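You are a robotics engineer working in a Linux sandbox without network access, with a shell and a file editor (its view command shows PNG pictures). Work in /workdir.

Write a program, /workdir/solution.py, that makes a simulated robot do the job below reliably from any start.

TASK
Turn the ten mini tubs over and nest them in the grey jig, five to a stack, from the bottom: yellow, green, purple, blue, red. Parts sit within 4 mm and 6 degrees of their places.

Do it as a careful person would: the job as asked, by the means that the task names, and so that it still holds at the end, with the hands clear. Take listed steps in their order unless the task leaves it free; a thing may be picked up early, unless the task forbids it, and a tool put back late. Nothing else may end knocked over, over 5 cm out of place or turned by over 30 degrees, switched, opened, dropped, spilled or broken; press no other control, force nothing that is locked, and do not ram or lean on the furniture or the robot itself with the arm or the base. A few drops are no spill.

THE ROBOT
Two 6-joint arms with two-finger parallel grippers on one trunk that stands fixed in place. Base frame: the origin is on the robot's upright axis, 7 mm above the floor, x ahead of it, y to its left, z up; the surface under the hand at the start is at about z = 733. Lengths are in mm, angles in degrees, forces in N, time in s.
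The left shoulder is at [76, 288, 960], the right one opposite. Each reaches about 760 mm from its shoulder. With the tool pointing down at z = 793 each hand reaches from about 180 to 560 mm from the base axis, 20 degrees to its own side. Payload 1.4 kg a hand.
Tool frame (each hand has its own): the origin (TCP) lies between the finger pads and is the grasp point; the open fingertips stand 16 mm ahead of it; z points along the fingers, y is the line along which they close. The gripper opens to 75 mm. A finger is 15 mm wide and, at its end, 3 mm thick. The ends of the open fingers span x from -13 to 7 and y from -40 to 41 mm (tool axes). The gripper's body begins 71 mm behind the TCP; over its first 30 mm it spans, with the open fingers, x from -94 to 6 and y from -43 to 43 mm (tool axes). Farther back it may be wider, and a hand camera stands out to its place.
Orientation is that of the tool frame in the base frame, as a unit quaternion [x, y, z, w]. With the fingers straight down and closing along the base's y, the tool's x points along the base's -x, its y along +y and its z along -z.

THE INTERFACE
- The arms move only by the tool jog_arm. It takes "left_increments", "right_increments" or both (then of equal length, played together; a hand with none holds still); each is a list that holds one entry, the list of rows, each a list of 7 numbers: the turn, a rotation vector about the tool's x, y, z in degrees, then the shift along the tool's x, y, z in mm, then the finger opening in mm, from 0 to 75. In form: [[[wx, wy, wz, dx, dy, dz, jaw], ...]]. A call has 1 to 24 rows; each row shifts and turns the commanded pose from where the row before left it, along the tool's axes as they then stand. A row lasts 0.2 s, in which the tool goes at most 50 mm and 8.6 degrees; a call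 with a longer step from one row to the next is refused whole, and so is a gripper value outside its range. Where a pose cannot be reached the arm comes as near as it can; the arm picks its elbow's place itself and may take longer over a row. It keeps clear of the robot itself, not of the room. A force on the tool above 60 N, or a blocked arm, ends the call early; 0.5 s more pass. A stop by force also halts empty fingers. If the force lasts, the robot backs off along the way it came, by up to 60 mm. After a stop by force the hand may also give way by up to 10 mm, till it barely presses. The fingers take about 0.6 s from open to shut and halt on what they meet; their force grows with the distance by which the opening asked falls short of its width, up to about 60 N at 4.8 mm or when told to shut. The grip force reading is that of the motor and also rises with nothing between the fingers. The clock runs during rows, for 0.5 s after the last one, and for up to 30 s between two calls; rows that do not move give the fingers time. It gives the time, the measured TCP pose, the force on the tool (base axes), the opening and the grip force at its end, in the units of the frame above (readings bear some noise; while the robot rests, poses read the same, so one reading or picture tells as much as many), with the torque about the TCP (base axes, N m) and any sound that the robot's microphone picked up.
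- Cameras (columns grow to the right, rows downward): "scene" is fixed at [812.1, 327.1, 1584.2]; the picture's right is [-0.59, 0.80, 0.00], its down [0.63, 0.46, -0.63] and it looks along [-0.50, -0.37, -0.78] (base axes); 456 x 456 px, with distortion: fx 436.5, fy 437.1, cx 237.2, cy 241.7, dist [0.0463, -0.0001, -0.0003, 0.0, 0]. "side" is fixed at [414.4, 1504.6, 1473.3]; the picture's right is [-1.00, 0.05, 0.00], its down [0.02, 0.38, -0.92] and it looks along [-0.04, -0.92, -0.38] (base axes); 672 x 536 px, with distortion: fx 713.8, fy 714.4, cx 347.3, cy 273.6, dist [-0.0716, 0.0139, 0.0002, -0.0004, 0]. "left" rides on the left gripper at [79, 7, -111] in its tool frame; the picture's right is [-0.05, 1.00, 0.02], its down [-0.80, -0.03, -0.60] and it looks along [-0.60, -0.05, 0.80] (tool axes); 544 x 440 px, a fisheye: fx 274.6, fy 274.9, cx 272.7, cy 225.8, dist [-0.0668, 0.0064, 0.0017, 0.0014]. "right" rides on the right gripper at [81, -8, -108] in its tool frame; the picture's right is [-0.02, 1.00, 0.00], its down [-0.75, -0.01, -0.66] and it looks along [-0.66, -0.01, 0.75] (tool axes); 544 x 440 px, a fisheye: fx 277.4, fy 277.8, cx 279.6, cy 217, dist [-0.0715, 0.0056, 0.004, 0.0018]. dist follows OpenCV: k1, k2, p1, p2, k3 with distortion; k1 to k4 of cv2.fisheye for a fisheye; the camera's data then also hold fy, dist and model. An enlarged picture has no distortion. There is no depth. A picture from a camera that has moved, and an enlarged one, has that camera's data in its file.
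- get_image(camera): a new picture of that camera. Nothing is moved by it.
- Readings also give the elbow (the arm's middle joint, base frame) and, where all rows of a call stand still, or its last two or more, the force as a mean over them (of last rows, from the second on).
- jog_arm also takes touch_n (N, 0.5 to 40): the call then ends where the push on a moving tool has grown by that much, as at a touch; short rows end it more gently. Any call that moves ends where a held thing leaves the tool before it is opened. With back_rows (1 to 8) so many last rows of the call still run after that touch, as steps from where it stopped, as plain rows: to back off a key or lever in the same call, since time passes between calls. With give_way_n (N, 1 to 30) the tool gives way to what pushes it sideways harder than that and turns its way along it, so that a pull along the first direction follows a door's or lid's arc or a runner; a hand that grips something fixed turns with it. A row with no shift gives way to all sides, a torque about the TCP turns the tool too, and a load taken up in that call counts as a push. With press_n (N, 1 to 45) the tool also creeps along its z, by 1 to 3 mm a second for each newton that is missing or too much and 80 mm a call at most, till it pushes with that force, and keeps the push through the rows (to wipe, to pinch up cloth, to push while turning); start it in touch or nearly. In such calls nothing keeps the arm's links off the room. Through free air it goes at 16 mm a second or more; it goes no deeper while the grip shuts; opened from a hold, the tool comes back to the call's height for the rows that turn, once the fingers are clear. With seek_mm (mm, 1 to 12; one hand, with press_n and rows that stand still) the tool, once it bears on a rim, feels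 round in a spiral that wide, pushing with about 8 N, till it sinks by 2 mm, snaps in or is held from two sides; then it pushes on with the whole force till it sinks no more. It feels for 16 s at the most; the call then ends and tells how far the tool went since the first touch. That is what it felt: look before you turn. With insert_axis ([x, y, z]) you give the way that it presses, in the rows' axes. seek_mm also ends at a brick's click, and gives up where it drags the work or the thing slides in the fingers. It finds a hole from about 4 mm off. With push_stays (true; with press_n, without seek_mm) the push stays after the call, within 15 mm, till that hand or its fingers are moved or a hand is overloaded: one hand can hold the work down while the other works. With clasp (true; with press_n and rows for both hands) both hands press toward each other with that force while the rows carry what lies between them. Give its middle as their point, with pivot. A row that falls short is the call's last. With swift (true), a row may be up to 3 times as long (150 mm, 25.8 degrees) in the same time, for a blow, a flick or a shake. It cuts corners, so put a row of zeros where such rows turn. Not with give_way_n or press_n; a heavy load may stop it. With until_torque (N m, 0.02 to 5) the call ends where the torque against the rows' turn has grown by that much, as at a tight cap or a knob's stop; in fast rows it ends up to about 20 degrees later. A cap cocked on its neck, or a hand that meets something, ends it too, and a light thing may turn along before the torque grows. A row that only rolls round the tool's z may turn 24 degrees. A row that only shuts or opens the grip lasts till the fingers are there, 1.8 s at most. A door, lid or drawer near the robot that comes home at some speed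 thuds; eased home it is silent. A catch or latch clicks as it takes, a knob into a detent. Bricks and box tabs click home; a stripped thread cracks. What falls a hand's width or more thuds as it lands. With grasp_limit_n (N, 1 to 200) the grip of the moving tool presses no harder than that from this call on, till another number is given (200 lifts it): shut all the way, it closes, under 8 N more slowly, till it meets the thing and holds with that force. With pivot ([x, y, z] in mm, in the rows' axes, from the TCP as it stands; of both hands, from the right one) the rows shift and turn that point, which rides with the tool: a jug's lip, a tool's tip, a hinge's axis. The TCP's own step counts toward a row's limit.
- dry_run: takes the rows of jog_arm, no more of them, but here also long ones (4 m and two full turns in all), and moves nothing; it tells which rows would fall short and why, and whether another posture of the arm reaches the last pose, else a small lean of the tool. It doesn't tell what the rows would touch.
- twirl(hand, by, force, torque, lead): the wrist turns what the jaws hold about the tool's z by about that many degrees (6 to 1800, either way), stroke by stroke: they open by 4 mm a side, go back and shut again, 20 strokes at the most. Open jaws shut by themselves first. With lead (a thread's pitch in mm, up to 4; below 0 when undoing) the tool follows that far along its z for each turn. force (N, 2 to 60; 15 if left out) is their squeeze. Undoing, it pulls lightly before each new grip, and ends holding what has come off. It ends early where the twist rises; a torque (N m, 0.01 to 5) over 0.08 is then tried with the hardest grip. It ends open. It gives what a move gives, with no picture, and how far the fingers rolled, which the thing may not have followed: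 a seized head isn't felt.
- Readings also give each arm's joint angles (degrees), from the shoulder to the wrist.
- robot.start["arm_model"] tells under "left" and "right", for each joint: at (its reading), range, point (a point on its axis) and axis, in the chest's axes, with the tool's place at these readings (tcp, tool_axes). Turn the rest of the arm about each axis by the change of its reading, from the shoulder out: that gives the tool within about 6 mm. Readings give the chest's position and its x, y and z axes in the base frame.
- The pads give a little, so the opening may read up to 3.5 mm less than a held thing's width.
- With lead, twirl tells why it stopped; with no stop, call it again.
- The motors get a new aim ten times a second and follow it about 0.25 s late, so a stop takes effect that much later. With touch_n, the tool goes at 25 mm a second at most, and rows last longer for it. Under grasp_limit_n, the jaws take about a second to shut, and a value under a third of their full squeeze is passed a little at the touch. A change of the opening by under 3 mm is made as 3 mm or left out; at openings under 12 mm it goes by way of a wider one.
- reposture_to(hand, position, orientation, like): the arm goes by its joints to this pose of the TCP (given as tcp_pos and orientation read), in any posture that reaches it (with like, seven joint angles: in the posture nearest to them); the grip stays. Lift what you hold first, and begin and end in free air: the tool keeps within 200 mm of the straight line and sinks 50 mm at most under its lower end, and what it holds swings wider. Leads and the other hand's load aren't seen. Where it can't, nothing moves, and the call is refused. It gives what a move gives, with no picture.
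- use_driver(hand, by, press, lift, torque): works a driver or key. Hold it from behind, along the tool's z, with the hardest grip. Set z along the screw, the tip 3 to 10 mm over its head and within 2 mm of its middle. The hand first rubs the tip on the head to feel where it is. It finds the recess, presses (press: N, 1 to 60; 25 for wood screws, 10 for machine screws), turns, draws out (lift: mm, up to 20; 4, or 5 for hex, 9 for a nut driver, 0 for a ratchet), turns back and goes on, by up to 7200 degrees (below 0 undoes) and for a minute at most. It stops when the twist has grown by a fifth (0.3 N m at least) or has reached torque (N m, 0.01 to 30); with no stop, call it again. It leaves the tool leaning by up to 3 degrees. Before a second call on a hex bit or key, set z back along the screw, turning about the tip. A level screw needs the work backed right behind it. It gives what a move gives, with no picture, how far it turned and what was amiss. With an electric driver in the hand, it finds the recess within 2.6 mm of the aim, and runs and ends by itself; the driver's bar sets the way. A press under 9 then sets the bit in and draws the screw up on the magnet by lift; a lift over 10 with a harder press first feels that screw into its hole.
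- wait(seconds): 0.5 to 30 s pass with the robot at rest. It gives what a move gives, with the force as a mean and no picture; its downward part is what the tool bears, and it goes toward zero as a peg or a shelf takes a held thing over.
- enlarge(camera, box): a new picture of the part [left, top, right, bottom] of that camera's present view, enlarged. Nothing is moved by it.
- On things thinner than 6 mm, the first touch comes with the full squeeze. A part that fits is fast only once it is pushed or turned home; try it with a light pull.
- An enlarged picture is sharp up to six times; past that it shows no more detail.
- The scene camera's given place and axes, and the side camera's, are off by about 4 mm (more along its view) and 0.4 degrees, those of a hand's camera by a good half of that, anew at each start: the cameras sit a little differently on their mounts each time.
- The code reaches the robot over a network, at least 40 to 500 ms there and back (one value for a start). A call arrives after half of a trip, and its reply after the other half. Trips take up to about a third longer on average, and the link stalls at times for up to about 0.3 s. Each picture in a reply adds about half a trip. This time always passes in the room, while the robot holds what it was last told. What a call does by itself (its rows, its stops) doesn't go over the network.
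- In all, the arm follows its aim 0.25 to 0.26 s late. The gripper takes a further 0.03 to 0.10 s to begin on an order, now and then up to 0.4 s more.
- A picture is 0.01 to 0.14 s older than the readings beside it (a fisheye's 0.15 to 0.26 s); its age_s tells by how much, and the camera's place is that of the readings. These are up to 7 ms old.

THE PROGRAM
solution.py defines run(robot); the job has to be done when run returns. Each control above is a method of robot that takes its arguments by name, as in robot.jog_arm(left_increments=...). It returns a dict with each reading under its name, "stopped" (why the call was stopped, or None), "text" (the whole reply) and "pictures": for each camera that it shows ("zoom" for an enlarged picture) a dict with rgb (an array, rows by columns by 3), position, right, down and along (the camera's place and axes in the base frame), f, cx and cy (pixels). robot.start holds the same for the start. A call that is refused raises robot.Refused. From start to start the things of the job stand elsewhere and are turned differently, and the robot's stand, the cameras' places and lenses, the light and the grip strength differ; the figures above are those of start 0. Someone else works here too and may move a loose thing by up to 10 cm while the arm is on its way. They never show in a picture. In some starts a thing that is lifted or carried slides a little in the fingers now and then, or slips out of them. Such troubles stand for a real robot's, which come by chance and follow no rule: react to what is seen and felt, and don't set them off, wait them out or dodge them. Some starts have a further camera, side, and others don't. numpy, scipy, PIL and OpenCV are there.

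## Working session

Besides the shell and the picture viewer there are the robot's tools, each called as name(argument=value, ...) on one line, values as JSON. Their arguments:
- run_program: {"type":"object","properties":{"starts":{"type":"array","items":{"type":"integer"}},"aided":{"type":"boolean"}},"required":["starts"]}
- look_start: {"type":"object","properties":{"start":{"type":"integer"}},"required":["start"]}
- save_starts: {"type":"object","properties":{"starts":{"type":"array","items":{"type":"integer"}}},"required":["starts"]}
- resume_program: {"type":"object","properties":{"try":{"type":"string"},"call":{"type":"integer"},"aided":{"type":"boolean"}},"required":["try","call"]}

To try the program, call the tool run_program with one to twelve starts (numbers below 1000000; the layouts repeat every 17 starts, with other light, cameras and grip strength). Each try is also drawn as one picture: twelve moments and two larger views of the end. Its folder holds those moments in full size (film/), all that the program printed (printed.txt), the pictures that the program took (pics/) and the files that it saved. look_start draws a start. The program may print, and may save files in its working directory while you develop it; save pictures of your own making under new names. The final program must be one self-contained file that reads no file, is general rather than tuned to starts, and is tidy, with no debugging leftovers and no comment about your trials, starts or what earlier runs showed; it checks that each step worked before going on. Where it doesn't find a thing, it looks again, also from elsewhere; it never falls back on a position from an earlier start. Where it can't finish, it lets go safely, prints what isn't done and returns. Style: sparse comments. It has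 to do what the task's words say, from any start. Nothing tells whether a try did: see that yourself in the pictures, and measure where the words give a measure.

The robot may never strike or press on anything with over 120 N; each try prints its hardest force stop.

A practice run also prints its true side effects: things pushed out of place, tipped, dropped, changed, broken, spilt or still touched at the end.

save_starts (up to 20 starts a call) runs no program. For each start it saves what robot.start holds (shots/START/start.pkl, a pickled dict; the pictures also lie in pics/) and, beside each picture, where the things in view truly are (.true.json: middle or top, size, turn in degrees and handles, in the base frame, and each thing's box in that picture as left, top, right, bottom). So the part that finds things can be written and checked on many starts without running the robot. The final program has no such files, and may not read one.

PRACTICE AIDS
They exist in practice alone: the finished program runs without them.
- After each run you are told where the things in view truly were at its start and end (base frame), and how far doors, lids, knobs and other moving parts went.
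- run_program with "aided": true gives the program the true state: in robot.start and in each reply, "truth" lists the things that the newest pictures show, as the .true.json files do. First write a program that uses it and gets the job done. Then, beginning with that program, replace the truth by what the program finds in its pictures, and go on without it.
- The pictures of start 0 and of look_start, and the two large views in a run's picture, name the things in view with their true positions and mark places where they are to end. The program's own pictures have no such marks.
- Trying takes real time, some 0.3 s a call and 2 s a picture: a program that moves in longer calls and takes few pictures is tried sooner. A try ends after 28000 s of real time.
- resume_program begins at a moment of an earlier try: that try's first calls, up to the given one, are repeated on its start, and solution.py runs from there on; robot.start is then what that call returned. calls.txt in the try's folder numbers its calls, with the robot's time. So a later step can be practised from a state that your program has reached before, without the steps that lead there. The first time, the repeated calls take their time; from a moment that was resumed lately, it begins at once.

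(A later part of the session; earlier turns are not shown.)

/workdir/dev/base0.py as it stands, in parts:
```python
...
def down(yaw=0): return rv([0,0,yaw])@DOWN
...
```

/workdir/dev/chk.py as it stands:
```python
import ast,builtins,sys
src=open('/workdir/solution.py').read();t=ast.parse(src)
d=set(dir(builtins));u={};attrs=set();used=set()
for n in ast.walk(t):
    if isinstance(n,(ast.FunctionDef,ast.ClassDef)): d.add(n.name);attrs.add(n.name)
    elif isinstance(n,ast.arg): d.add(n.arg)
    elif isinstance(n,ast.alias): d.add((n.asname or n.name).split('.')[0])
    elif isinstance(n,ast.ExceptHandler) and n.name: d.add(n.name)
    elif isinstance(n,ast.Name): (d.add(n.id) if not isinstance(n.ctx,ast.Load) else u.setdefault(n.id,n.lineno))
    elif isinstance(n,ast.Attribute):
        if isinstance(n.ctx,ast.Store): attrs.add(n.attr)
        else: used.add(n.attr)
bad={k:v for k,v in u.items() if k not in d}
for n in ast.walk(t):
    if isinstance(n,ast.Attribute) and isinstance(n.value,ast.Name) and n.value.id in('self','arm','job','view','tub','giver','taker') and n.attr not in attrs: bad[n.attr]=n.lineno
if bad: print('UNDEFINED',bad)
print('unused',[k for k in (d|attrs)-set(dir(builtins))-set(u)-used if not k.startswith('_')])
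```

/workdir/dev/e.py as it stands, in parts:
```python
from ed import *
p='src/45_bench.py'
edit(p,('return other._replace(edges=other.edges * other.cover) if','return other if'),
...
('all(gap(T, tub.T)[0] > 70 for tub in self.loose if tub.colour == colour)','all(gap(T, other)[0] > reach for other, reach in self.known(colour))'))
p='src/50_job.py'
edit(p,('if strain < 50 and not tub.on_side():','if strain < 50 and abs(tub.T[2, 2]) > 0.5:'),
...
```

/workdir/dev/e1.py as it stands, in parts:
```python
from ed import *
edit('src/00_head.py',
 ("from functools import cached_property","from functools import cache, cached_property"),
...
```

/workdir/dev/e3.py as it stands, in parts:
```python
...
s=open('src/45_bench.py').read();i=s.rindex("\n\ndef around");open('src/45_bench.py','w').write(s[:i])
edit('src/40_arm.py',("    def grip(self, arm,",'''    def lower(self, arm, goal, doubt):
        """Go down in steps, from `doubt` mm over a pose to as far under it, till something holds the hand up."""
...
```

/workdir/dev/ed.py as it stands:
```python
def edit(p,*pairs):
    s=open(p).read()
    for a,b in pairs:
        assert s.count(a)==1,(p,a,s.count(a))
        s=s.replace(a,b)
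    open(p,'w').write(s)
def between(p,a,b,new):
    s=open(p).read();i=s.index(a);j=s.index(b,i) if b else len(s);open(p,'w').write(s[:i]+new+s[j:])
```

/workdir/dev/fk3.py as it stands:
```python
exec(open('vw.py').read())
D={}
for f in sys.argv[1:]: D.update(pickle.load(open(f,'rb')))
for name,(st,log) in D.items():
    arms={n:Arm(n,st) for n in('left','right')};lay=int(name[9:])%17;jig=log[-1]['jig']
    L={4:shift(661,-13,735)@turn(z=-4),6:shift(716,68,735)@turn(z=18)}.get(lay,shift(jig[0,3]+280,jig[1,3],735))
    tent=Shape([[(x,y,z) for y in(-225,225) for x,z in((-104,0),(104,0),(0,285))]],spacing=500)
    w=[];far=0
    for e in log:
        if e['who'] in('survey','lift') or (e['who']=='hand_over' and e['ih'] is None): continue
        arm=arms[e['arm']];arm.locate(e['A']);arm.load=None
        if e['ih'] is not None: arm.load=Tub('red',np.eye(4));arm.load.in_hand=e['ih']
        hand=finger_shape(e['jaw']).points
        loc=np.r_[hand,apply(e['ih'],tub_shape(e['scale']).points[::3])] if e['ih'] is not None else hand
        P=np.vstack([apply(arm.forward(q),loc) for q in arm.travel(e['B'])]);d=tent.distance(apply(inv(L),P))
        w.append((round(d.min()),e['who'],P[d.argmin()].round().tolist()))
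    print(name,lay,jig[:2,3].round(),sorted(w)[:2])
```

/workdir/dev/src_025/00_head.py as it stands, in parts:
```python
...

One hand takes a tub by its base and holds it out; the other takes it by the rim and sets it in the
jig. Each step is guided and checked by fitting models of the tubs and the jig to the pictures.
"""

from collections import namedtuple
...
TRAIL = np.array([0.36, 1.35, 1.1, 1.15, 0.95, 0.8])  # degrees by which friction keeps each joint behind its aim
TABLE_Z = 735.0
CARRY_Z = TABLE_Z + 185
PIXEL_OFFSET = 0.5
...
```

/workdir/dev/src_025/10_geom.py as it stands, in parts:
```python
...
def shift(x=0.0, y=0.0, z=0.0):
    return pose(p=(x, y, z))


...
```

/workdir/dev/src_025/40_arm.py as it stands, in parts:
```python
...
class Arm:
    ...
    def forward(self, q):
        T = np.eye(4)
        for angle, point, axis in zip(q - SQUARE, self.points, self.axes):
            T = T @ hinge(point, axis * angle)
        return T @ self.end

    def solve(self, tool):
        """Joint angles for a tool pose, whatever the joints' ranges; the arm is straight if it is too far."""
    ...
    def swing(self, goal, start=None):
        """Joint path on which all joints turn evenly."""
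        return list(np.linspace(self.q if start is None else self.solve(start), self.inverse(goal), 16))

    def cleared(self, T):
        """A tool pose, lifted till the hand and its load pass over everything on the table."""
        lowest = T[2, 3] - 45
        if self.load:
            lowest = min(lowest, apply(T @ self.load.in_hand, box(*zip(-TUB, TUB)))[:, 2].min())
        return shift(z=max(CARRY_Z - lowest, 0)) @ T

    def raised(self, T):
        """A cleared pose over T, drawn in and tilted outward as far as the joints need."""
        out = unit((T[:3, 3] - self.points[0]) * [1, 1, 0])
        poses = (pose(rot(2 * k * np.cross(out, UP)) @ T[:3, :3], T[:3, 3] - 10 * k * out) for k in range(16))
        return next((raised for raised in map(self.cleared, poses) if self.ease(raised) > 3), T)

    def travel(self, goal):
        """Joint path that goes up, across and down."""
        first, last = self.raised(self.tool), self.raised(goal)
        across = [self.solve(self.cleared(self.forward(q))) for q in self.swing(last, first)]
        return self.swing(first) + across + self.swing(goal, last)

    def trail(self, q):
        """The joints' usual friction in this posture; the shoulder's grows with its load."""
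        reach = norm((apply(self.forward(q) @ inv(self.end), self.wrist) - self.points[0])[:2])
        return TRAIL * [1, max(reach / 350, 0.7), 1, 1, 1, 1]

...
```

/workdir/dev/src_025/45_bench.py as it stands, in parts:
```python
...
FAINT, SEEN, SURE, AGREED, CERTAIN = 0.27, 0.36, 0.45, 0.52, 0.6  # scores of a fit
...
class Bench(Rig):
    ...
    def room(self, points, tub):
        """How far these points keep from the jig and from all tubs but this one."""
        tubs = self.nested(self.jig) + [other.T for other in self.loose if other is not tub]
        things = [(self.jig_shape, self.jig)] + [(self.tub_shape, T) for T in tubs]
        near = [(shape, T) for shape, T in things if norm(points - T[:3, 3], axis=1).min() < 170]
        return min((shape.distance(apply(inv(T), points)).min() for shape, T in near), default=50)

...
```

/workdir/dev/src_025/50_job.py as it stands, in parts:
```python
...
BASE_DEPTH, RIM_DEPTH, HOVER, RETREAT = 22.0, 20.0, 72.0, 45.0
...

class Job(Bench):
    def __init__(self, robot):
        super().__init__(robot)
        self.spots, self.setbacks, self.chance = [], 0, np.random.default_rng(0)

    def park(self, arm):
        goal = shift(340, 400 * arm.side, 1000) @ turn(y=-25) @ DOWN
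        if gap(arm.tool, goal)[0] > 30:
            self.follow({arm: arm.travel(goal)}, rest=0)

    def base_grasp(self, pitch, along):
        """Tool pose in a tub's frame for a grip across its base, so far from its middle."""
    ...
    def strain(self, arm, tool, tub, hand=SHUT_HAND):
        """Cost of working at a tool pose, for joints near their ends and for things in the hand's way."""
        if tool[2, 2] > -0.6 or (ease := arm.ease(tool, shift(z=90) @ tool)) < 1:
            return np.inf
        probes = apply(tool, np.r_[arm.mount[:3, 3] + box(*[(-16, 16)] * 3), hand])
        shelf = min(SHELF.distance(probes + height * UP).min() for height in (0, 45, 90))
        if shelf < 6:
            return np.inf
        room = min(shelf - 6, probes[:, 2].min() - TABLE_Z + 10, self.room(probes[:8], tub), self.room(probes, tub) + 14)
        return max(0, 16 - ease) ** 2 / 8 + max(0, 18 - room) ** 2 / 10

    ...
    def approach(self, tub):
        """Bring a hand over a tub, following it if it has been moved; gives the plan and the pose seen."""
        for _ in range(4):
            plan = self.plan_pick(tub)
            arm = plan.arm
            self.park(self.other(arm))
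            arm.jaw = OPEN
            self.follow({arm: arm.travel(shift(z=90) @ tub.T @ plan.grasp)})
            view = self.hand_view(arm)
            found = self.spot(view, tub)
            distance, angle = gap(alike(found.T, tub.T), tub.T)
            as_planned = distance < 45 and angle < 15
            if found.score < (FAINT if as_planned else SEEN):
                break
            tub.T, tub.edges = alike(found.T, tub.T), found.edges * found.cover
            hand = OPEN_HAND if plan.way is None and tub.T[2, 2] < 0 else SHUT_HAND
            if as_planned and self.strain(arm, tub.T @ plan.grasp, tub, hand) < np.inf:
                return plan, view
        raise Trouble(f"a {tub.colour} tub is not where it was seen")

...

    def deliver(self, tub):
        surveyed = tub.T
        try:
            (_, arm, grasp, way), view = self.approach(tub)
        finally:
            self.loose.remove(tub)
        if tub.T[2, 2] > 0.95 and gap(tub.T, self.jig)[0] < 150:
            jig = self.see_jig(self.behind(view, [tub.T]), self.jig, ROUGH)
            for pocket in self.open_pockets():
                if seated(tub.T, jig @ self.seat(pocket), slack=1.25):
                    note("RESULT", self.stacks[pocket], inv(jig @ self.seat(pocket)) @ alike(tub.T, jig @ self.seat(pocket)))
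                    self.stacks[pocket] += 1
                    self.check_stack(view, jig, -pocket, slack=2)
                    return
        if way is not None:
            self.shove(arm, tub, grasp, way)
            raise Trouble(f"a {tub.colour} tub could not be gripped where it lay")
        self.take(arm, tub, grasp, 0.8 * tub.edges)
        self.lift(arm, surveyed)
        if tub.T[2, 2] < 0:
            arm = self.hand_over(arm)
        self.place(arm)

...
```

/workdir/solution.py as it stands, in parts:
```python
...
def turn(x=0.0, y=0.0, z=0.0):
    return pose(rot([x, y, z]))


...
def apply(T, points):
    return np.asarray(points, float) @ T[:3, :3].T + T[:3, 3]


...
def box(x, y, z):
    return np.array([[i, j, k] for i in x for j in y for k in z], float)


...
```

```bash
cd /workdir/dev && python3 - <<'EOF'
from ed import *
between('src/40_arm.py','    def travel(self, goal):','    def trail(self, q):','''    def across(self, goal, start):
        """A swing at a clear height, its outward bulge taken out as far as the joints allow."""
        poses = [self.forward(q) for q in self.swing(goal, start)]
        chord = np.linspace(start[0, 3], goal[0, 3], len(poses))
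        for share in (1.0, 0.75, 0.5, 0.0):
            path = [self.solve(self.cleared(shift(share * min(x - T[0, 3], 0)) @ T)) for T, x in zip(poses, chord)]
            if min(map(self.slack, path)) > 0:
                break
        return path

    def travel(self, goal):
        """Joint path that goes up, across and down."""
        first, last = self.raised(self.tool), self.raised(goal)
        return self.swing(first) + self.across(last, first) + self.swing(goal, last)

''')
edit('src/50_job.py',("(FAINT if as_planned else SEEN)","(FAINT if as_planned and tub.T[2, 2] < -0.95 else SEEN)"))
EOF
python3 fk3.py fkA.pkl fkB.pkl & python3 fk2.py fkA.pkl fkB.pkl > /tmp/o.txt; wait; grep -v ^lift /tmp/o.txt
```

```text
023_start100 15 [546.  57.] [(42, 'hand_over', [753.0, -206.0, 943.0]), (53, 'hand_over', [705.0, -186.0, 845.0])]
023_start101 16 [415.   5.] [(64, 'hand_over', [560.0, 229.0, 836.0]), (68, 'hand_over', [559.0, 299.0, 837.0])]
023_start102 0 [398. -50.] [(78, 'hand_over', [529.0, 136.0, 839.0]), (99, 'approach', [548.0, 137.0, 953.0])]
023_start103 1 [570. -12.] [(70, 'hand_over', [708.0, -307.0, 834.0]), (77, 'hand_over', [701.0, 199.0, 837.0])]
023_start104 2 [ 573. -114.] [(74, 'hand_over', [743.0, 185.0, 933.0]), (85, 'hand_over', [696.0, 99.0, 835.0])]
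023_start105 3 [561.  22.] [(72, 'hand_over', [696.0, 234.0, 833.0]), (99, 'hand_over', [669.0, -213.0, 838.0])]
023_start106 4 [386.  25.] [(62, 'hand_over', [509.0, -286.0, 839.0]), (80, 'approach', [532.0, -273.0, 952.0])]
023_start107 5 [489.  96.] [(20, 'hand_over', [682.0, -88.0, 840.0]), (59, 'hand_over', [680.0, -189.0, 937.0])]
023_start108 6 [421.  49.] [(64, 'hand_over', [506.0, 284.0, 843.0]), (74, 'hand_over', [533.0, 323.0, 971.0])]
023_start109 7 [479. -64.] [(34, 'hand_over', [671.0, 195.0, 839.0]), (49, 'hand_over', [641.0, 164.0, 838.0])]
023_start110 8 [450.  38.] [(52, 'hand_over', [652.0, 299.0, 957.0]), (60, 'approach', [644.0, 323.0, 955.0])]
023_start111 9 [512. 120.] [(4, 'hand_over', [722.0, -77.0, 841.0]), (50, 'approach', [683.0, -112.0, 868.0])]
020_start10 10 [386. -49.] [(45, 'hand_over', [551.0, 116.0, 837.0]), (71, 'approach', [566.0, 114.0, 955.0])]
020_start13 13 [419. 107.] [(59, 'hand_over', [573.0, -176.0, 839.0]), (69, 'hand_over', [559.0, -105.0, 838.0])]
020_start16 16 [424.  -5.] [(63, 'hand_over', [570.0, 219.0, 837.0]), (77, 'hand_over', [570.0, 297.0, 842.0])]
020_start18 1 [553. -14.] [(71, 'hand_over', [695.0, -310.0, 835.0]), (80, 'hand_over', [679.0, -191.0, 832.0])]
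020_start21 4 [394.   4.] [(59, 'hand_over', [515.0, -287.0, 843.0]), (66, 'approach', [548.0, -289.0, 955.0])]
020_start23 6 [416.  40.] [(71, 'hand_over', [502.0, 267.0, 838.0]), (77, 'hand_over', [526.0, 320.0, 964.0])]
020_start24 7 [486. -76.] [(29, 'hand_over', [690.0, 178.0, 876.0]), (47, 'hand_over', [648.0, 149.0, 832.0])]
020_start25 8 [466.  18.] [(42, 'hand_over', [676.0, 275.0, 950.0]), (59, 'approach', [656.0, 298.0, 942.0])]
020_start29 12 [475.  -6.] [(7, 'hand_over', [717.0, -235.0, 937.0]), (29, 'approach', [683.0, -257.0, 907.0])]
approach loose 0 56c(105,1,@0) 60c(100,1,@0) 60c(111,1,@0) 62h(16,1,@0) 63h(101,1,@0) 65h(29,1,@0) | 10% 80 median 109
approach loose 2 59h(16,3,@15) 63h(100,1,@15) 63h(104,0,@15) 63h(104,7,@15) 63h(111,4,@15) 63h(21,8,@15) | 10% 64 median 67
approach rows 0 -20(107,3,@0) -20(108,2,@0) -20(111,2,@0) -20(23,2,@0) -20(29,2,@0) -19(101,1,@0) | 10% -19 median -16
approach shelf 0 35c(21,4,@0) 45c(106,4,@0) 46c(106,1,@0) 46c(106,6,@0) 47c(106,7,@0) 50c(21,7,@0) | 10% 73 median 156
approach shelf 2 21h(106,8,@15) 22h(21,8,@15) 23h(106,2,@15) 25h(21,2,@15) 28h(102,2,@15) 30h(23,8,@15) | 10% 54 median 149
approach slack 0 3(107,1,@0) 3(24,1,@0) 4(10,0,@0) 4(101,1,@0) 4(101,4,@0) 4(101,6,@0) | 10% 5 median 8
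approach stack 0 42h(10,1,@1) 42h(100,1,@0) 42h(101,1,@1) 42h(102,1,@0) 42h(103,1,@1) 42h(104,1,@0) | 10% 42 median 46
approach stack 2 25h(101,8,@15) 26h(16,8,@15) 29h(29,8,@15) 33h(100,8,@15) 33h(18,8,@14) 34h(103,8,@14) | 10% 50 median 119
hand_over loose 0 39t(100,1,@0) 42t(13,5,@0) 44t(100,0,@0) 44t(18,2,@0) 44t(18,6,@0) 44t(24,2,@0) | 10% 50 median 72
hand_over rows 0 -25(104,2,@0) -25(111,2,@0) -25(29,2,@0) -24(103,2,@0) -24(103,8,@0) -24(108,2,@0) | 10% -23 median -20
hand_over shelf 0 13t(23,8,@6) 14t(106,6,@7) 15t(13,8,@0) 15t(23,3,@0) 18t(101,9,@0) 18t(106,3,@0) | 10% 33 median 149
hand_over shelf 1 55t(16,2,@0) 55t(16,6,@0) 55t(16,9,@1) 56t(101,2,@0) 56t(101,6,@1) 56t(101,9,@1) | 10% 59 median 129
hand_over slack 0 3(100,0,@0) 3(105,8,@0) 3(16,7,@0) 3(23,8,@0) 4(101,6,@0) 4(101,9,@0) | 10% 5 median 12
hand_over stack 0 17t(13,8,@2) 23t(16,8,@3) 24t(108,8,@3) 25t(103,8,@3) 26t(107,8,@4) 26t(13,4,@0) | 10% 35 median 123
hand_over stack 1 64t(16,9,@10) 66t(101,9,@10) 68t(107,9,@8) 68t(108,9,@10) 68t(13,9,@9) 68t(23,9,@10) | 10% 80 median 106
look_out rows 0 -12(102,2,@0) -9(10,2,@0) -7(10,2,@0) -7(102,2,@0) | 10% -12 median -7
look_out slack 0 6(10,2,@0) 6(10,2,@0) 6(102,2,@0) 6(102,2,@0) | 10% 6 median 6
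park rows 0 -20(104,2,@0) -20(104,4,@0) -20(104,6,@0) -20(104,9,@0) -20(106,6,@0) -19(104,1,@0) | 10% -18 median -17
park shelf 0 49c(106,10,@0) 49c(21,2,@0) 51c(102,2,@0) 51c(106,2,@0) 57c(10,2,@0) 65c(21,10,@0) | 10% 117 median 163
park slack 0 4(101,8,@0) 4(107,2,@0) 4(108,2,@0) 4(24,8,@0) 4(29,10,@0) 5(106,8,@0) | 10% 6 median 20
park stack 0 35h(10,2,@0) 35h(100,2,@0) 35h(101,2,@0) 35h(102,2,@0) 35h(103,2,@0) 35h(104,2,@0) | 10% 50 median 166
place loose 2 42t(16,1,@15) 42t(25,0,@15) 44t(101,1,@15) 45t(110,0,@15) 46t(18,0,@15) 47t(102,0,@15) | 10% 55 median 89
place rows 0 -20(10,0,@0) -20(10,1,@0) -20(100,1,@0) -20(101,0,@0) -20(101,1,@0) -20(102,0,@0) | 10% -20 median -18
place shelf 2 40c(106,0,@15) 44c(106,3,@15) 44c(21,3,@15) 48c(106,1,@15) 48c(106,5,@15) 48c(106,6,@15) | 10% 72 median 122
place slack 0 3(109,0,@0) 3(109,7,@0) 3(18,0,@0) 3(18,3,@0) 3(18,5,@0) 3(18,7,@0) | 10% 5 median 11
place stack 1 64t(16,9,@15) 66t(101,9,@15) 67t(108,9,@15) 67t(23,9,@15) 68t(107,9,@15) 68t(13,9,@15) | 10% 79 median 104
place stack 2 36h(106,1,@15) 37h(102,1,@15) 37h(110,1,@15) 37h(111,1,@15) 37h(21,1,@15) 37h(25,1,@15) | 10% 42 median 45
```

```bash
cd /workdir/dev && python3 -m black --version; python3 -m pyflakes --version; python3 -m ruff --version; python3 --version; cat > build.sh <<'EOF'
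#!/bin/bash
cd /workdir/dev
if [ "$1" = final ]; then cat src/*.py | grep -vE '(^\s*|: )note\(' > ../solution.py; else cat src/*.py $2 tail.py > ../solution.py; fi
python3 -m py_compile ../solution.py && wc -l ../solution.py; rm -rf ../__pycache__
python3 chk.py
EOF
./build.sh final; grep -n "note" ../solution.py; awk 'length>120{print FNR": "$0}' ../solution.py; grep -n "#" ../solution.py
```

```text
Python 3.13.15
1300 ../solution.py
unused ['run']
652: TUMBLED = [turn(x=a) @ turn(z=b) for a in range(0, 181, 15) for b in np.arange(0, 179, 15 / (np.sin(np.radians(a)) + 1e-6))]
955:         tips = shift(np.interp(pitch, (-20, 10, 42), (-15, 20, 35)), wall * (self.half[1] - 6.5), self.half[2] - RIM_DEPTH)
966:         room = min(shelf - 6, probes[:, 2].min() - TABLE_Z + 10, self.room(probes[:8], tub), self.room(probes, tub) + 14)
24:# Half sizes in mm at scale 1. A tub's frame is at its middle, x along it, z toward its opening.
36:SQUARE = np.array([0.0, 0, 90, 90, 90, 0])  # the posture in which all joint axes lie along the base's
37:TRAIL = np.array([0.36, 1.35, 1.1, 1.15, 0.95, 0.8])  # degrees by which friction keeps each joint behind its aim
173:    shape.crease &= shape.points[:, 2] < (h - 0.005) * scale  # the rim's top is rounded
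213:        # The hue circle is stretched from red to yellow, where tubs and wood have to be told apart.
455:        self.friction = np.ones((2, 6))  # as a share of the usual, for either way of turning
457:        self.jig = None  # where the jig lies by this arm's readings
458:        self.skew = None  # from the camera's pose as read to its true one, at a lookout
647:SHELF = Shape([box((-80, 165), (-428, 428), (800, 862))], spacing=500)  # the slab that carries the arms
648:AREA = (150, 870, -720, 720)  # what either hand may reach
649:MIDDLE = (250, 700, -290, 290)  # what both may reach
650:LOOKOUTS = ((280, 240, 1035, 10), (400, 200, 985, 5), (330, 430, 1020, 10), (260, 170, 965, -10))  # x, y, z, pitch
653:FINE, LOOSE, ROUGH = (3, 3, 3, 2, 2, 2), (8, 8, 8, 7, 7, 7), (12, 12, 12, 4, 4, 5)  # spreads of a fit
654:FAINT, SEEN, SURE, AGREED, CERTAIN = 0.27, 0.36, 0.45, 0.52, 0.6  # scores of a fit
660:        self.squeeze = 0.0  # share of its width by which it gives in a grip
661:        self.edges = 0.0  # share of its edges that showed at the last look
927:Plan = namedtuple("Plan", "cost arm grasp way", defaults=[None])  # with a way, the tub is shoved along it
930:PATIENCE = 9  # setbacks in a row
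1104:            points += (surveyed - tub.T)[:3, 3]  # the arm's readings are further off than the survey
python3.13: No module named black
python3.13: No module named pyflakes
python3.13: No module named ruff
```

```bash
cd /workdir/dev && python3 - <<'EOF'
from ed import *
edit('src/00_head.py',
('''One hand takes a tub by its base and holds it out; the other takes it by the rim and sets it in the
jig. Each step is guided and checked by fitting models of the tubs and the jig to the pictures.
''','''One hand takes a tub by its base and holds it out; the other takes it by the rim and sets it in the
jig. Each step is guided and checked by fitting models of the tubs and the jig to the pictures.
Poses are 4 x 4 matrices; lengths are in mm and angles in degrees.
'''),
("# Half sizes in mm at scale 1.","# Half sizes at scale 1."),
('TABLE_Z = 735.0\n','TABLE_Z = 735.0  # only roughly; the working heights come from the hand cameras or from touch\n'))
edit('src/45_bench.py',
('''TUMBLED = [turn(x=a) @ turn(z=b) for a in range(0, 181, 15) for b in np.arange(0, 179, 15 / (np.sin(np.radians(a)) + 1e-6))]
''','''TUMBLED = [
    turn(x=tilt) @ turn(z=spin)
    for tilt in range(0, 181, 15)
    for spin in np.arange(0, 179, 15 / (np.sin(np.radians(tilt)) + 1e-6))
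]
'''))
edit('src/50_job.py',
('''        tips = shift(np.interp(pitch, (-20, 10, 42), (-15, 20, 35)), wall * (self.half[1] - 6.5), self.half[2] - RIM_DEPTH)
''','''        along = np.interp(pitch, (-20, 10, 42), (-15, 20, 35))
        tips = shift(along, wall * (self.half[1] - 6.5), self.half[2] - RIM_DEPTH)
'''),
('''        probes = apply(tool, np.r_[arm.mount[:3, 3] + box(*[(-16, 16)] * 3), hand])
''','''        camera = apply(tool, arm.mount[:3, 3] + box(*[(-16, 16)] * 3))
        probes = np.r_[camera, apply(tool, hand)]
'''),
('self.room(probes[:8], tub)','self.room(camera, tub)'),
('''class Job(Bench):
''','''class Job(Bench):
    """The steps of the work, and the ways back from a setback."""

'''),
('''    def deliver(self, tub):
''','''    def deliver(self, tub):
        """Get a tub into the jig from wherever it lies."""
'''))
EOF
./build.sh final; awk 'length>120{print FNR": "$0}' ../solution.py; rm -rf src_026; cp -r src src_026; sed -n '/^Plan = /,$p' ../solution.py | sed -n 95,235p
```

```text
1310 ../solution.py
unused ['run']
        return plan

    def whim(self):
        """A chance cost, so that a plan which has failed is not just repeated."""
        return 1.5 * min(self.setbacks, 4) * self.chance.normal()

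    def awkwardness(self, T, tub):
        return self.crowding(self.outline(T), tub) / 4 + norm((T[:2, 3] - (430, 0)) * (0.6, 0.2)) + self.whim()

    def plan_shove(self, tub):
        """Tip over a tub that lies on its side, or drag one by its base to where there is more room."""
        opening = tub.T[:3, 2]
        if abs(opening[2]) < 0.7:
            ahead = unit(opening * [1, 1, 0]) * (-1 if opening[2] > -0.2 else 1)
            points = apply(tub.T, self.tub_shape.points)
            top = points[points[:, 2] > points[:, 2].max() - 8].mean(0)
            way, touches = 80 * ahead + 28 * UP, [top - 28 * ahead - 28 * UP]
        else:
            ways = [length * rot([0, 0, angle])[:, 0] for length in (45, 80) for angle in range(0, 360, 20)]
            way = min(ways, key=lambda way: self.awkwardness(shift(*way) @ tub.T, tub))
            touches = [apply(tub.T, (0, 0, -self.half[2])) + reach * unit(way) for reach in (5, 20)]
        plans = []
        for arm, touch, pitch, yaw in product(self.arms, touches, (-30, *PITCHES, 50), (0, -45, 45, -90, 90)):
            out = touch - arm.points[0]
            tool = shift(*touch) @ turn(z=np.degrees(np.arctan2(out[1], out[0]))) @ turn(y=-pitch)
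            tool = tool @ DOWN @ turn(z=yaw) @ shift(z=-TIP)
            cost = self.strain(arm, tool, tub) + self.strain(arm, shift(*way) @ tool, tub)
            plans.append(Plan(cost + abs(pitch - 10) / 3 + abs(yaw) / 10 + self.whim(), arm, inv(tub.T) @ tool, way))
        return cheapest(plans)

    def approach(self, tub):
        """Bring a hand over a tub, following it if it has been moved; gives the plan and the pose seen."""
        for _ in range(4):
            plan = self.plan_pick(tub)
            arm = plan.arm
            self.park(self.other(arm))
            arm.jaw = OPEN
            self.follow({arm: arm.travel(shift(z=90) @ tub.T @ plan.grasp)})
            view = self.hand_view(arm)
            found = self.spot(view, tub)
            distance, angle = gap(alike(found.T, tub.T), tub.T)
            as_planned = distance < 45 and angle < 15
            if found.score < (FAINT if as_planned and tub.T[2, 2] < -0.95 else SEEN):
                break
            tub.T, tub.edges = alike(found.T, tub.T), found.edges * found.cover
            hand = OPEN_HAND if plan.way is None and tub.T[2, 2] < 0 else SHUT_HAND
            if as_planned and self.strain(arm, tub.T @ plan.grasp, tub, hand) < np.inf:
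                return plan, view
        raise Trouble(f"a {tub.colour} tub is not where it was seen")

    def shove(self, arm, tub, grasp, way):
        tool, arm.jaw = tub.T @ grasp, 14.0
        if way[2] > 0:
            self.go(arm, shift(z=40) @ tool, within=4)
            self.go(arm, tool, 6)
        else:
            tool = self.lower(arm, tool, 24)
        self.go(arm, shift(*way) @ tool, 10)
        self.go(arm, shift(z=70) @ arm.tool)

    def take(self, arm, tub, grasp, edges=0.0):
        """Close in on a tub that this hand has just seen, grip it and check the grip."""
        by_rim = grasp[2, 2] < 0
        outside = shift(z=RIM_DEPTH + 12 if by_rim else -BASE_DEPTH - 12) @ grasp
        arm.jaw = 44.0 if by_rim else OPEN
        for _ in range(3):
            self.go(arm, tub.T @ outside, within=(6, 3, 6))
            self.see(self.hand_view(arm), tub, (4, 4, 4, 2, 2, 2), edges)
            if abs((inv(tub.T @ outside) @ arm.tool)[1, 3]) < (8 if by_rim else 3.5):
                break
        self.go(arm, tub.T @ grasp, 8, within=(5, 2, 3))
        self.grip(arm, 0, grasp_limit_n=RIM_FORCE if by_rim else BASE_FORCE)
        width = 2 * BASE[1] * self.scale + 9
        least, most = (3, 9.5) if by_rim else (width - 12, width + 4)
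        if not least < arm.opening < most:
            raise Trouble(f"the fingers did not close properly on a {tub.colour} tub")
        if not by_rim:
            tub.squeeze = round(max(1 - arm.opening / width, 0.0), 2)
        self.see(self.hand_view(arm), tub, (4, 4, 4, 2, 2, 2))
        tub.T = alike(tub.T, arm.tool)
        tub.in_hand, arm.load = inv(arm.tool) @ tub.T, tub

    def lift(self, arm, surveyed):
        """Lift the held tub, drawing it away from the slab and from its neighbours."""
        tub, options = arm.load, []
        points = np.r_[self.outline(tub.T), apply(arm.tool, finger_shape(arm.opening).points)]
        if gap(surveyed, tub.T)[0] < 45:
            points += (surveyed - tub.T)[:3, 3]  # the arm's readings are further off than the survey
        for x, y in product((-40, -25, -12, 0, 12, 25, 40), repeat=2):
            aside = shift(x, y, 15) @ arm.tool
            crowding = sum(self.crowding(points + (x, y, z), tub) for z in (15, 40, 65, 90))
            options.append((crowding + min(self.strain(arm, aside, tub), 60) + np.hypot(x, y) / 5, aside))
        aside = cheapest(options)[1]
        self.follow({arm: arm.line(aside) + arm.line(shift(z=85) @ aside, aside)}, 20, rest=0)

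    def see_load(self, arm):
        """Look where the held tub sits in the fingers now."""
        view, tub = self.hand_view(arm), arm.load
        tub.T = arm.tool @ tub.in_hand
        self.see(view, tub, (4, 3, 4, 3, 4, 2))
        tub.in_hand = inv(arm.tool) @ tub.T
        return view

    def meeting(self, giver, give, taker, take):
        """A tub's pose between the hands that leaves both wrists room to adjust."""

        def place(u):
            x, y, z, yaw, tilt, roll = np.array([420, 0, 1045, 0, -88, 0]) + u * [60, 50, 50, 15, 10, 20]
            side = giver.side
            return shift(x, y * side, z) @ turn(z=yaw * side) @ turn(y=roll) @ turn(x=tilt * side) @ DOWN

        def cost(u):
            T = place(u)
            giving = giver.ease(T @ give, T @ shift(z=-RETREAT) @ give)
            taking = taker.ease(T @ take, *(T @ shift(z=HOVER) @ turn(x=error) @ take for error in (-7, 7)))
            return u @ u - min(giving, taking, 20) + 5 * max(0, 4 - giving)

        u = np.zeros(6)
        for _ in range(2):
            u = minimize(cost, u, method="Nelder-Mead", options={"initial_simplex": u + np.eye(7, 6), "maxfev": 250}).x
        return place(u)

    def hand_over(self, giver):
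        taker, tub = self.other(giver), giver.load
        grasp = self.plan_pinch(taker, tub, max(20, 35 - rotvec(tub.in_hand[:3, :3])[1])).grasp
        narrowed = shift(y=-grasp[1, 3] * tub.squeeze)
        place = self.meeting(giver, inv(tub.in_hand), taker, grasp)
        self.follow({giver: giver.travel(place @ inv(tub.in_hand))})
        tub.T = giver.tool @ tub.in_hand
        away = tub.T @ shift(z=-RETREAT) @ inv(tub.in_hand)
        taker.jaw = 44.0
        self.follow({taker: taker.swing(place @ shift(z=HOVER) @ grasp)})
        self.see(self.hand_view(taker), tub, (15, 15, 15, 6, 6, 7))
        self.take(taker, tub, narrowed @ grasp)
        giver.load, tub.in_hand, tub.squeeze = None, tub.in_hand @ narrowed, 0.0
        self.grip(giver, OPEN)
        self.follow({giver: giver.line(away)}, 14, rest=0)
        self.park(giver)
        return taker

    def offset(self, arm, pocket, spread, check=False):
```

run_program(starts=[204,205,206,207,208,209,210,211,212,213,214,215])

```text
start 204: the program ran to its end; ended at 1153 s after 454 calls; force stops 0; side effects: none; picture: runs/026_start204/film.png
truly, at the start (base frame, mm): 
truly, at the end (base frame, mm): mini tub middle [399.0, -143.0, 767.0], turned -7.0 degrees; mini tub middle [414.0, -19.0, 767.0], turned -7.0 degrees; mini tub middle [414.0, -19.0, 779.0], turned 173.0 degrees; mini tub middle [399.0, -143.0, 779.0], turned -7.0 degrees; mini tub middle [399.0, -143.0, 790.0], turned -7.0 degrees; mini tub middle [414.0, -19.0, 791.0], turned -7.0 degrees; mini tub middle [414.0, -19.0, 802.0], turned -7.0 degrees; mini tub middle [399.0, -143.0, 802.0], turned -7.0 degrees; mini tub middle [399.0, -143.0, 814.0], turned -7.0 degrees; mini tub middle [414.0,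 -19.0, 814.0], turned -7.0 degrees

start 205: the program ran to its end; ended at 1773 s after 328 calls; force stops 0; side effects: none; picture: runs/026_start205/film.png
truly, at the start (base frame, mm): 
truly, at the end (base frame, mm): 
Not done: 9 of the ten tubs are not nested (a yellow tub is not where it was seen).

start 206: the program ran to its end; ended at 807 s after 333 calls; force stops 0; side effects: none; picture: runs/026_start206/film.png
truly, at the start (base frame, mm): 
truly, at the end (base frame, mm): mini tub middle [559.0, -172.0, 777.0], turned -12.0 degrees; mini tub middle [585.0, -50.0, 777.0], turned -12.0 degrees; mini tub middle [585.0, -50.0, 789.0], turned 168.0 degrees; mini tub middle [559.0, -172.0, 789.0], turned -12.0 degrees; mini tub middle [559.0, -172.0, 800.0], turned -12.0 degrees; mini tub middle [585.0, -50.0, 801.0], turned -12.0 degrees; mini tub middle [585.0, -50.0, 813.0], turned -12.0 degrees; mini tub middle [559.0, -172.0, 812.0], turned -12.0 degrees; mini tub middle [559.0, -172.0, 824.0], turned -12.0 degrees; mini tub middle [585.0, -50.0, 825.0], turned -12.0 degrees

start 207: the program ran to its end; ended at 703 s after 307 calls; force stops 0; side effects: none; picture: runs/026_start207/film.png
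truly, at the start (base frame, mm): 
truly, at the end (base frame, mm): mini tub middle [550.0, -34.0, 774.0], turned 0.0 degrees; mini tub middle [550.0, 94.0, 774.0], turned 0.0 degrees; mini tub middle [550.0, 94.0, 786.0], turned -180.0 degrees; mini tub middle [550.0, -34.0, 786.0], turned 0.0 degrees; mini tub middle [550.0, -34.0, 798.0], turned 0.0 degrees; mini tub middle [550.0, 94.0, 798.0], turned 0.0 degrees; mini tub middle [550.0, 94.0, 810.0], turned 0.0 degrees; mini tub middle [550.0, -34.0, 810.0], turned 0.0 degrees; mini tub middle [550.0, -34.0, 823.0], turned 180.0 degrees; mini tub middle [550.0, 94.0, 823.0], turned 0.0 degrees

start 208: the program ran to its end; ended at 695 s after 298 calls; force stops 0; side effects: none; picture: runs/026_start208/film.png
truly, at the start (base frame, mm): mini tub middle [459.0, 199.0, 757.0], turned -16.0 degrees; mini tub middle [460.0, -316.0, 757.0], turned -10.0 degrees; mini tub middle [243.0, -46.0, 757.0], turned -87.0 degrees; mini tub middle [255.0, 382.0, 757.0], turned -18.0 degrees; mini tub middle [286.0, 243.0, 757.0], turned 13.0 degrees; mini tub middle [389.0, -176.0, 757.0], turned -1.0 degrees; mini tub middle [241.0, -195.0, 757.0], turned -3.0 degrees; mini tub middle [484.0, 363.0, 757.0], turned -9.0 degrees; mini tub middle [238.0, 105.0, 757.0], turned -95.0 degrees; mini tub middle [285.0, -375.0, 757.0], turned -24.0 degrees; leaflet middle [661.0, -13.0, 873.0], turned -94.0 degrees
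truly, at the end (base frame, mm): mini tub middle [391.0, -55.0, 763.0], turned -4.0 degrees; mini tub middle [398.0, 67.0, 763.0], turned -5.0 degrees; mini tub middle [398.0, 67.0, 774.0], turned 175.0 degrees; mini tub middle [391.0, -55.0, 774.0], turned -4.0 degrees; mini tub middle [391.0, -55.0, 786.0], turned -4.0 degrees; mini tub middle [398.0, 67.0, 786.0], turned -5.0 degrees; mini tub middle [398.0, 67.0, 798.0], turned -5.0 degrees; mini tub middle [391.0, -55.0, 797.0], turned -4.0 degrees; mini tub middle [391.0, -55.0, 809.0], turned -4.0 degrees; mini tub middle [398.0, 67.0, 810.0], turned -5.0 degrees

start 209: the program ran to its end; ended at 708 s after 304 calls; force stops 0; side effects: none; picture: runs/026_start209/film.png
truly, at the start (base frame, mm): 
truly, at the end (base frame, mm): mini tub middle [509.0, 9.0, 785.0], turned 11.0 degrees; mini tub middle [484.0, 141.0, 785.0], turned 11.0 degrees; mini tub middle [484.0, 141.0, 797.0], turned -169.0 degrees; mini tub middle [509.0, 9.0, 797.0], turned 11.0 degrees; mini tub middle [509.0, 9.0, 810.0], turned 11.0 degrees; mini tub middle [484.0, 141.0, 810.0], turned 11.0 degrees; mini tub middle [484.0, 141.0, 822.0], turned 11.0 degrees; mini tub middle [509.0, 9.0, 822.0], turned 11.0 degrees; mini tub middle [509.0, 9.0, 835.0], turned 11.0 degrees; mini tub middle [484.0, 141.0, 835.0], turned 11.0 degrees

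start 210: the program ran to its end; ended at 965 s after 349 calls; force stops 0; side effects: none; picture: runs/026_start210/film.png
truly, at the start (base frame, mm): mini tub middle [437.0, 274.0, 762.0], turned 27.0 degrees; mini tub middle [571.0, -267.0, 762.0], turned 0.0 degrees; mini tub middle [284.0, -69.0, 762.0], turned -76.0 degrees; mini tub middle [224.0, 370.0, 762.0], turned 12.0 degrees; mini tub middle [236.0, 254.0, 762.0], turned 20.0 degrees; mini tub middle [520.0, -140.0, 762.0], turned 16.0 degrees; mini tub middle [329.0, -214.0, 762.0], turned 10.0 degrees; mini tub middle [452.0, 409.0, 762.0], turned 24.0 degrees; mini tub middle [245.0, 101.0, 762.0], turned -60.0 degrees; mini tub middle [359.0, -379.0, 762.0], turned 39.0 degrees
truly, at the end (base frame, mm): mini tub middle [409.0, 112.0, 768.0], turned 11.0 degrees; mini tub middle [435.0, -22.0, 768.0], turned 12.0 degrees; mini tub middle [409.0, 112.0, 781.0], turned -169.0 degrees; mini tub middle [435.0, -22.0, 781.0], turned 12.0 degrees; mini tub middle [435.0, -22.0, 794.0], turned 12.0 degrees; mini tub middle [409.0, 112.0, 794.0], turned 11.0 degrees; mini tub middle [409.0, 112.0, 807.0], turned 11.0 degrees; mini tub middle [435.0, -22.0, 807.0], turned 12.0 degrees; mini tub middle [435.0, -22.0, 820.0], turned 12.0 degrees; mini tub middle [409.0, 112.0, 821.0], turned 11.0 degrees

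start 211: the program ran to its end; ended at 871 s after 357 calls; force stops 0; side effects: none; picture: runs/026_start211/film.png
truly, at the start (base frame, mm): mini tub middle [577.0, 140.0, 771.0], turned -19.0 degrees; mini tub middle [490.0, -424.0, 771.0], turned -5.0 degrees; mini tub middle [304.0, -131.0, 771.0], turned -98.0 degrees; mini tub middle [392.0, 325.0, 771.0], turned -10.0 degrees; mini tub middle [384.0, 191.0, 771.0], turned -45.0 degrees; mini tub middle [484.0, -290.0, 771.0], turned -30.0 degrees; mini tub middle [298.0, -265.0, 771.0], turned -14.0 degrees; mini tub middle [658.0, 249.0, 771.0], turned -30.0 degrees; mini tub middle [349.0, 23.0, 771.0], turned -91.0 degrees; mini tub middle [302.0, -402.0, 771.0], turned 3.0 degrees
truly, at the end (base frame, mm): mini tub middle [485.0, -134.0, 777.0], turned -7.0 degrees; mini tub middle [500.0, -4.0, 777.0], turned -8.0 degrees; mini tub middle [500.0, -4.0, 790.0], turned 172.0 degrees; mini tub middle [485.0, -134.0, 790.0], turned -7.0 degrees; mini tub middle [485.0, -134.0, 802.0], turned -7.0 degrees; mini tub middle [500.0, -4.0, 802.0], turned -8.0 degrees; mini tub middle [500.0, -4.0, 815.0], turned -8.0 degrees; mini tub middle [485.0, -134.0, 815.0], turned -7.0 degrees; mini tub middle [485.0, -133.0, 827.0], turned -7.0 degrees; mini tub middle [500.0, -4.0, 827.0], turned -8.0 degrees

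start 212: the program ran to its end; ended at 756 s after 319 calls; force stops 0; side effects: none; picture: runs/026_start212/film.png
truly, at the start (base frame, mm): 
truly, at the end (base frame, mm): mini tub middle [454.0, -36.0, 781.0], turned -1.0 degrees; mini tub middle [453.0, 86.0, 781.0], turned 0.0 degrees; mini tub middle [453.0, 86.0, 793.0], turned -180.0 degrees; mini tub middle [454.0, -36.0, 793.0], turned -1.0 degrees; mini tub middle [454.0, -36.0, 804.0], turned 0.0 degrees; mini tub middle [453.0, 86.0, 804.0], turned 0.0 degrees; mini tub middle [453.0, 86.0, 816.0], turned 0.0 degrees; mini tub middle [454.0, -36.0, 815.0], turned 0.0 degrees; mini tub middle [454.0, -36.0, 827.0], turned 0.0 degrees; mini tub middle [453.0, 86.0, 827.0], turned 0.0 degrees

start 213: the program ran to its end; ended at 1231 s after 462 calls; force stops 0; side effects: none; picture: runs/026_start213/film.png
truly, at the start (base frame, mm): 
truly, at the end (base frame, mm): 
Not done: 3 of the ten tubs are not nested (a blue tub does not sit in its seat).

start 214: the program ran to its end; ended at 904 s after 355 calls; force stops 0; side effects: none; picture: runs/026_start214/film.png
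truly, at the start (base frame, mm): 
truly, at the end (base frame, mm): mini tub middle [383.0, -82.0, 775.0], turned -7.0 degrees; mini tub middle [399.0, 49.0, 775.0], turned -8.0 degrees; mini tub middle [399.0, 49.0, 788.0], turned 172.0 degrees; mini tub middle [383.0, -82.0, 788.0], turned -7.0 degrees; mini tub middle [383.0, -82.0, 800.0], turned -7.0 degrees; mini tub middle [399.0, 49.0, 800.0], turned -8.0 degrees; mini tub middle [383.0, -82.0, 812.0], turned 173.0 degrees; mini tub middle [399.0, 49.0, 813.0], turned -8.0 degrees; mini tub middle [383.0, -82.0, 825.0], turned -7.0 degrees; mini tub middle [399.0, 49.0, 825.0], turned -8.0 degrees

start 215: the program ran to its end; ended at 755 s after 316 calls; force stops 0; side effects: none; picture: runs/026_start215/film.png
truly, at the start (base frame, mm): 
truly, at the end (base frame, mm): mini tub middle [476.0, -131.0, 771.0], turned -10.0 degrees; mini tub middle [499.0, -5.0, 771.0], turned -10.0 degrees; mini tub middle [499.0, -5.0, 783.0], turned 170.0 degrees; mini tub middle [476.0, -131.0, 783.0], turned -10.0 degrees; mini tub middle [476.0, -131.0, 795.0], turned -10.0 degrees; mini tub middle [499.0, -5.0, 795.0], turned -10.0 degrees; mini tub middle [499.0, -5.0, 808.0], turned -10.0 degrees; mini tub middle [476.0, -131.0, 808.0], turned -10.0 degrees; mini tub middle [476.0, -131.0, 820.0], turned 170.0 degrees; mini tub middle [499.0, -5.0, 820.0], turned -10.0 degrees
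```

```bash
cd /workdir/runs && ls 026_start205 026_start205/pics | head -30; head -70 026_start205/calls.txt | cut -c1-160; cat 026_start205/pics/000_scene.json | head -c 900
```

```text
026_start205:
calls.txt
film
film.png
pics
printed.txt
solution.py

026_start205/pics:
000_left.json
000_left.png
000_right.json
000_right.png
000_scene.json
000_scene.png
000_side.json
000_side.png
004_scene.json
004_scene.png
005_left.json
005_left.png
006_right.json
006_right.png
010_scene.json
010_scene.png
011_left.json
011_left.png
012_right.json
012_right.png
016_scene.json
1 3.1 s jog_arm
2 6.2 s jog_arm
3 6.3 s get_image
4 6.5 s get_image
5 6.7 s get_image
6 39.1 s jog_arm
7 41.6 s jog_arm
8 41.7 s get_image
9 41.9 s get_image
10 42.0 s get_image
11 75.1 s jog_arm
12 78.4 s jog_arm
13 78.5 s get_image
14 78.6 s get_image
15 78.8 s get_image
16 112.2 s jog_arm
17 115.5 s jog_arm
18 115.6 s get_image
19 115.9 s get_image
20 116.1 s get_image
21 148.3 s jog_arm
22 150.6 s jog_arm
23 150.7 s get_image
24 150.8 s get_image
25 151.0 s get_image
26 183.1 s jog_arm
27 187.1 s jog_arm
28 187.2 s get_image
29 189.7 s jog_arm
30 191.3 s jog_arm
31 191.4 s get_image
32 194.0 s jog_arm
33 195.4 s jog_arm
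34 197.4 s jog_arm
35 197.5 s get_image
36 200.0 s jog_arm
37 205.2 s jog_arm
38 209.4 s jog_arm
39 209.5 s get_image
40 212.3 s jog_arm
41 212.5 s get_image
42 215.6 s jog_arm
43 218.8 s jog_arm
44 218.9 s get_image
45 220.8 s jog_arm
46 222.6 s jog_arm
47 226.6 s jog_arm
48 231.8 s jog_arm
49 232.0 s get_image
50 234.7 s jog_arm
51 236.1 s jog_arm
52 236.2 s get_image
53 238.9 s jog_arm
54 239.1 s get_image
55 241.4 s jog_arm
56 244.3 s jog_arm
57 244.4 s get_image
58 249.0 s jog_arm
59 253.5 s jog_arm
60 253.6 s get_image
61 258.1 s jog_arm
62 259.3 s jog_arm
63 261.5 s jog_arm
64 264.7 s jog_arm
65 267.6 s jog_arm
66 267.7 s get_image
67 267.8 s get_image
68 268.0 s get_image
69 301.1 s jog_arm
70 304.1 s jog_arm
{"position": [11.6, 377.2, 1687.2], "right": [-0.6984, -0.7157, 0.0], "down": [-0.5816, 0.5675, -0.5828], "along": [0.4171, -0.4071, -0.8126], "f": 418.9, "cx": 238.2, "cy": 236.3, "fy": 418.2, "dist": [0.0402, 0.003, -0.0012, 0.0008, 0], "model": "radial", "age_s": 0.074}
```

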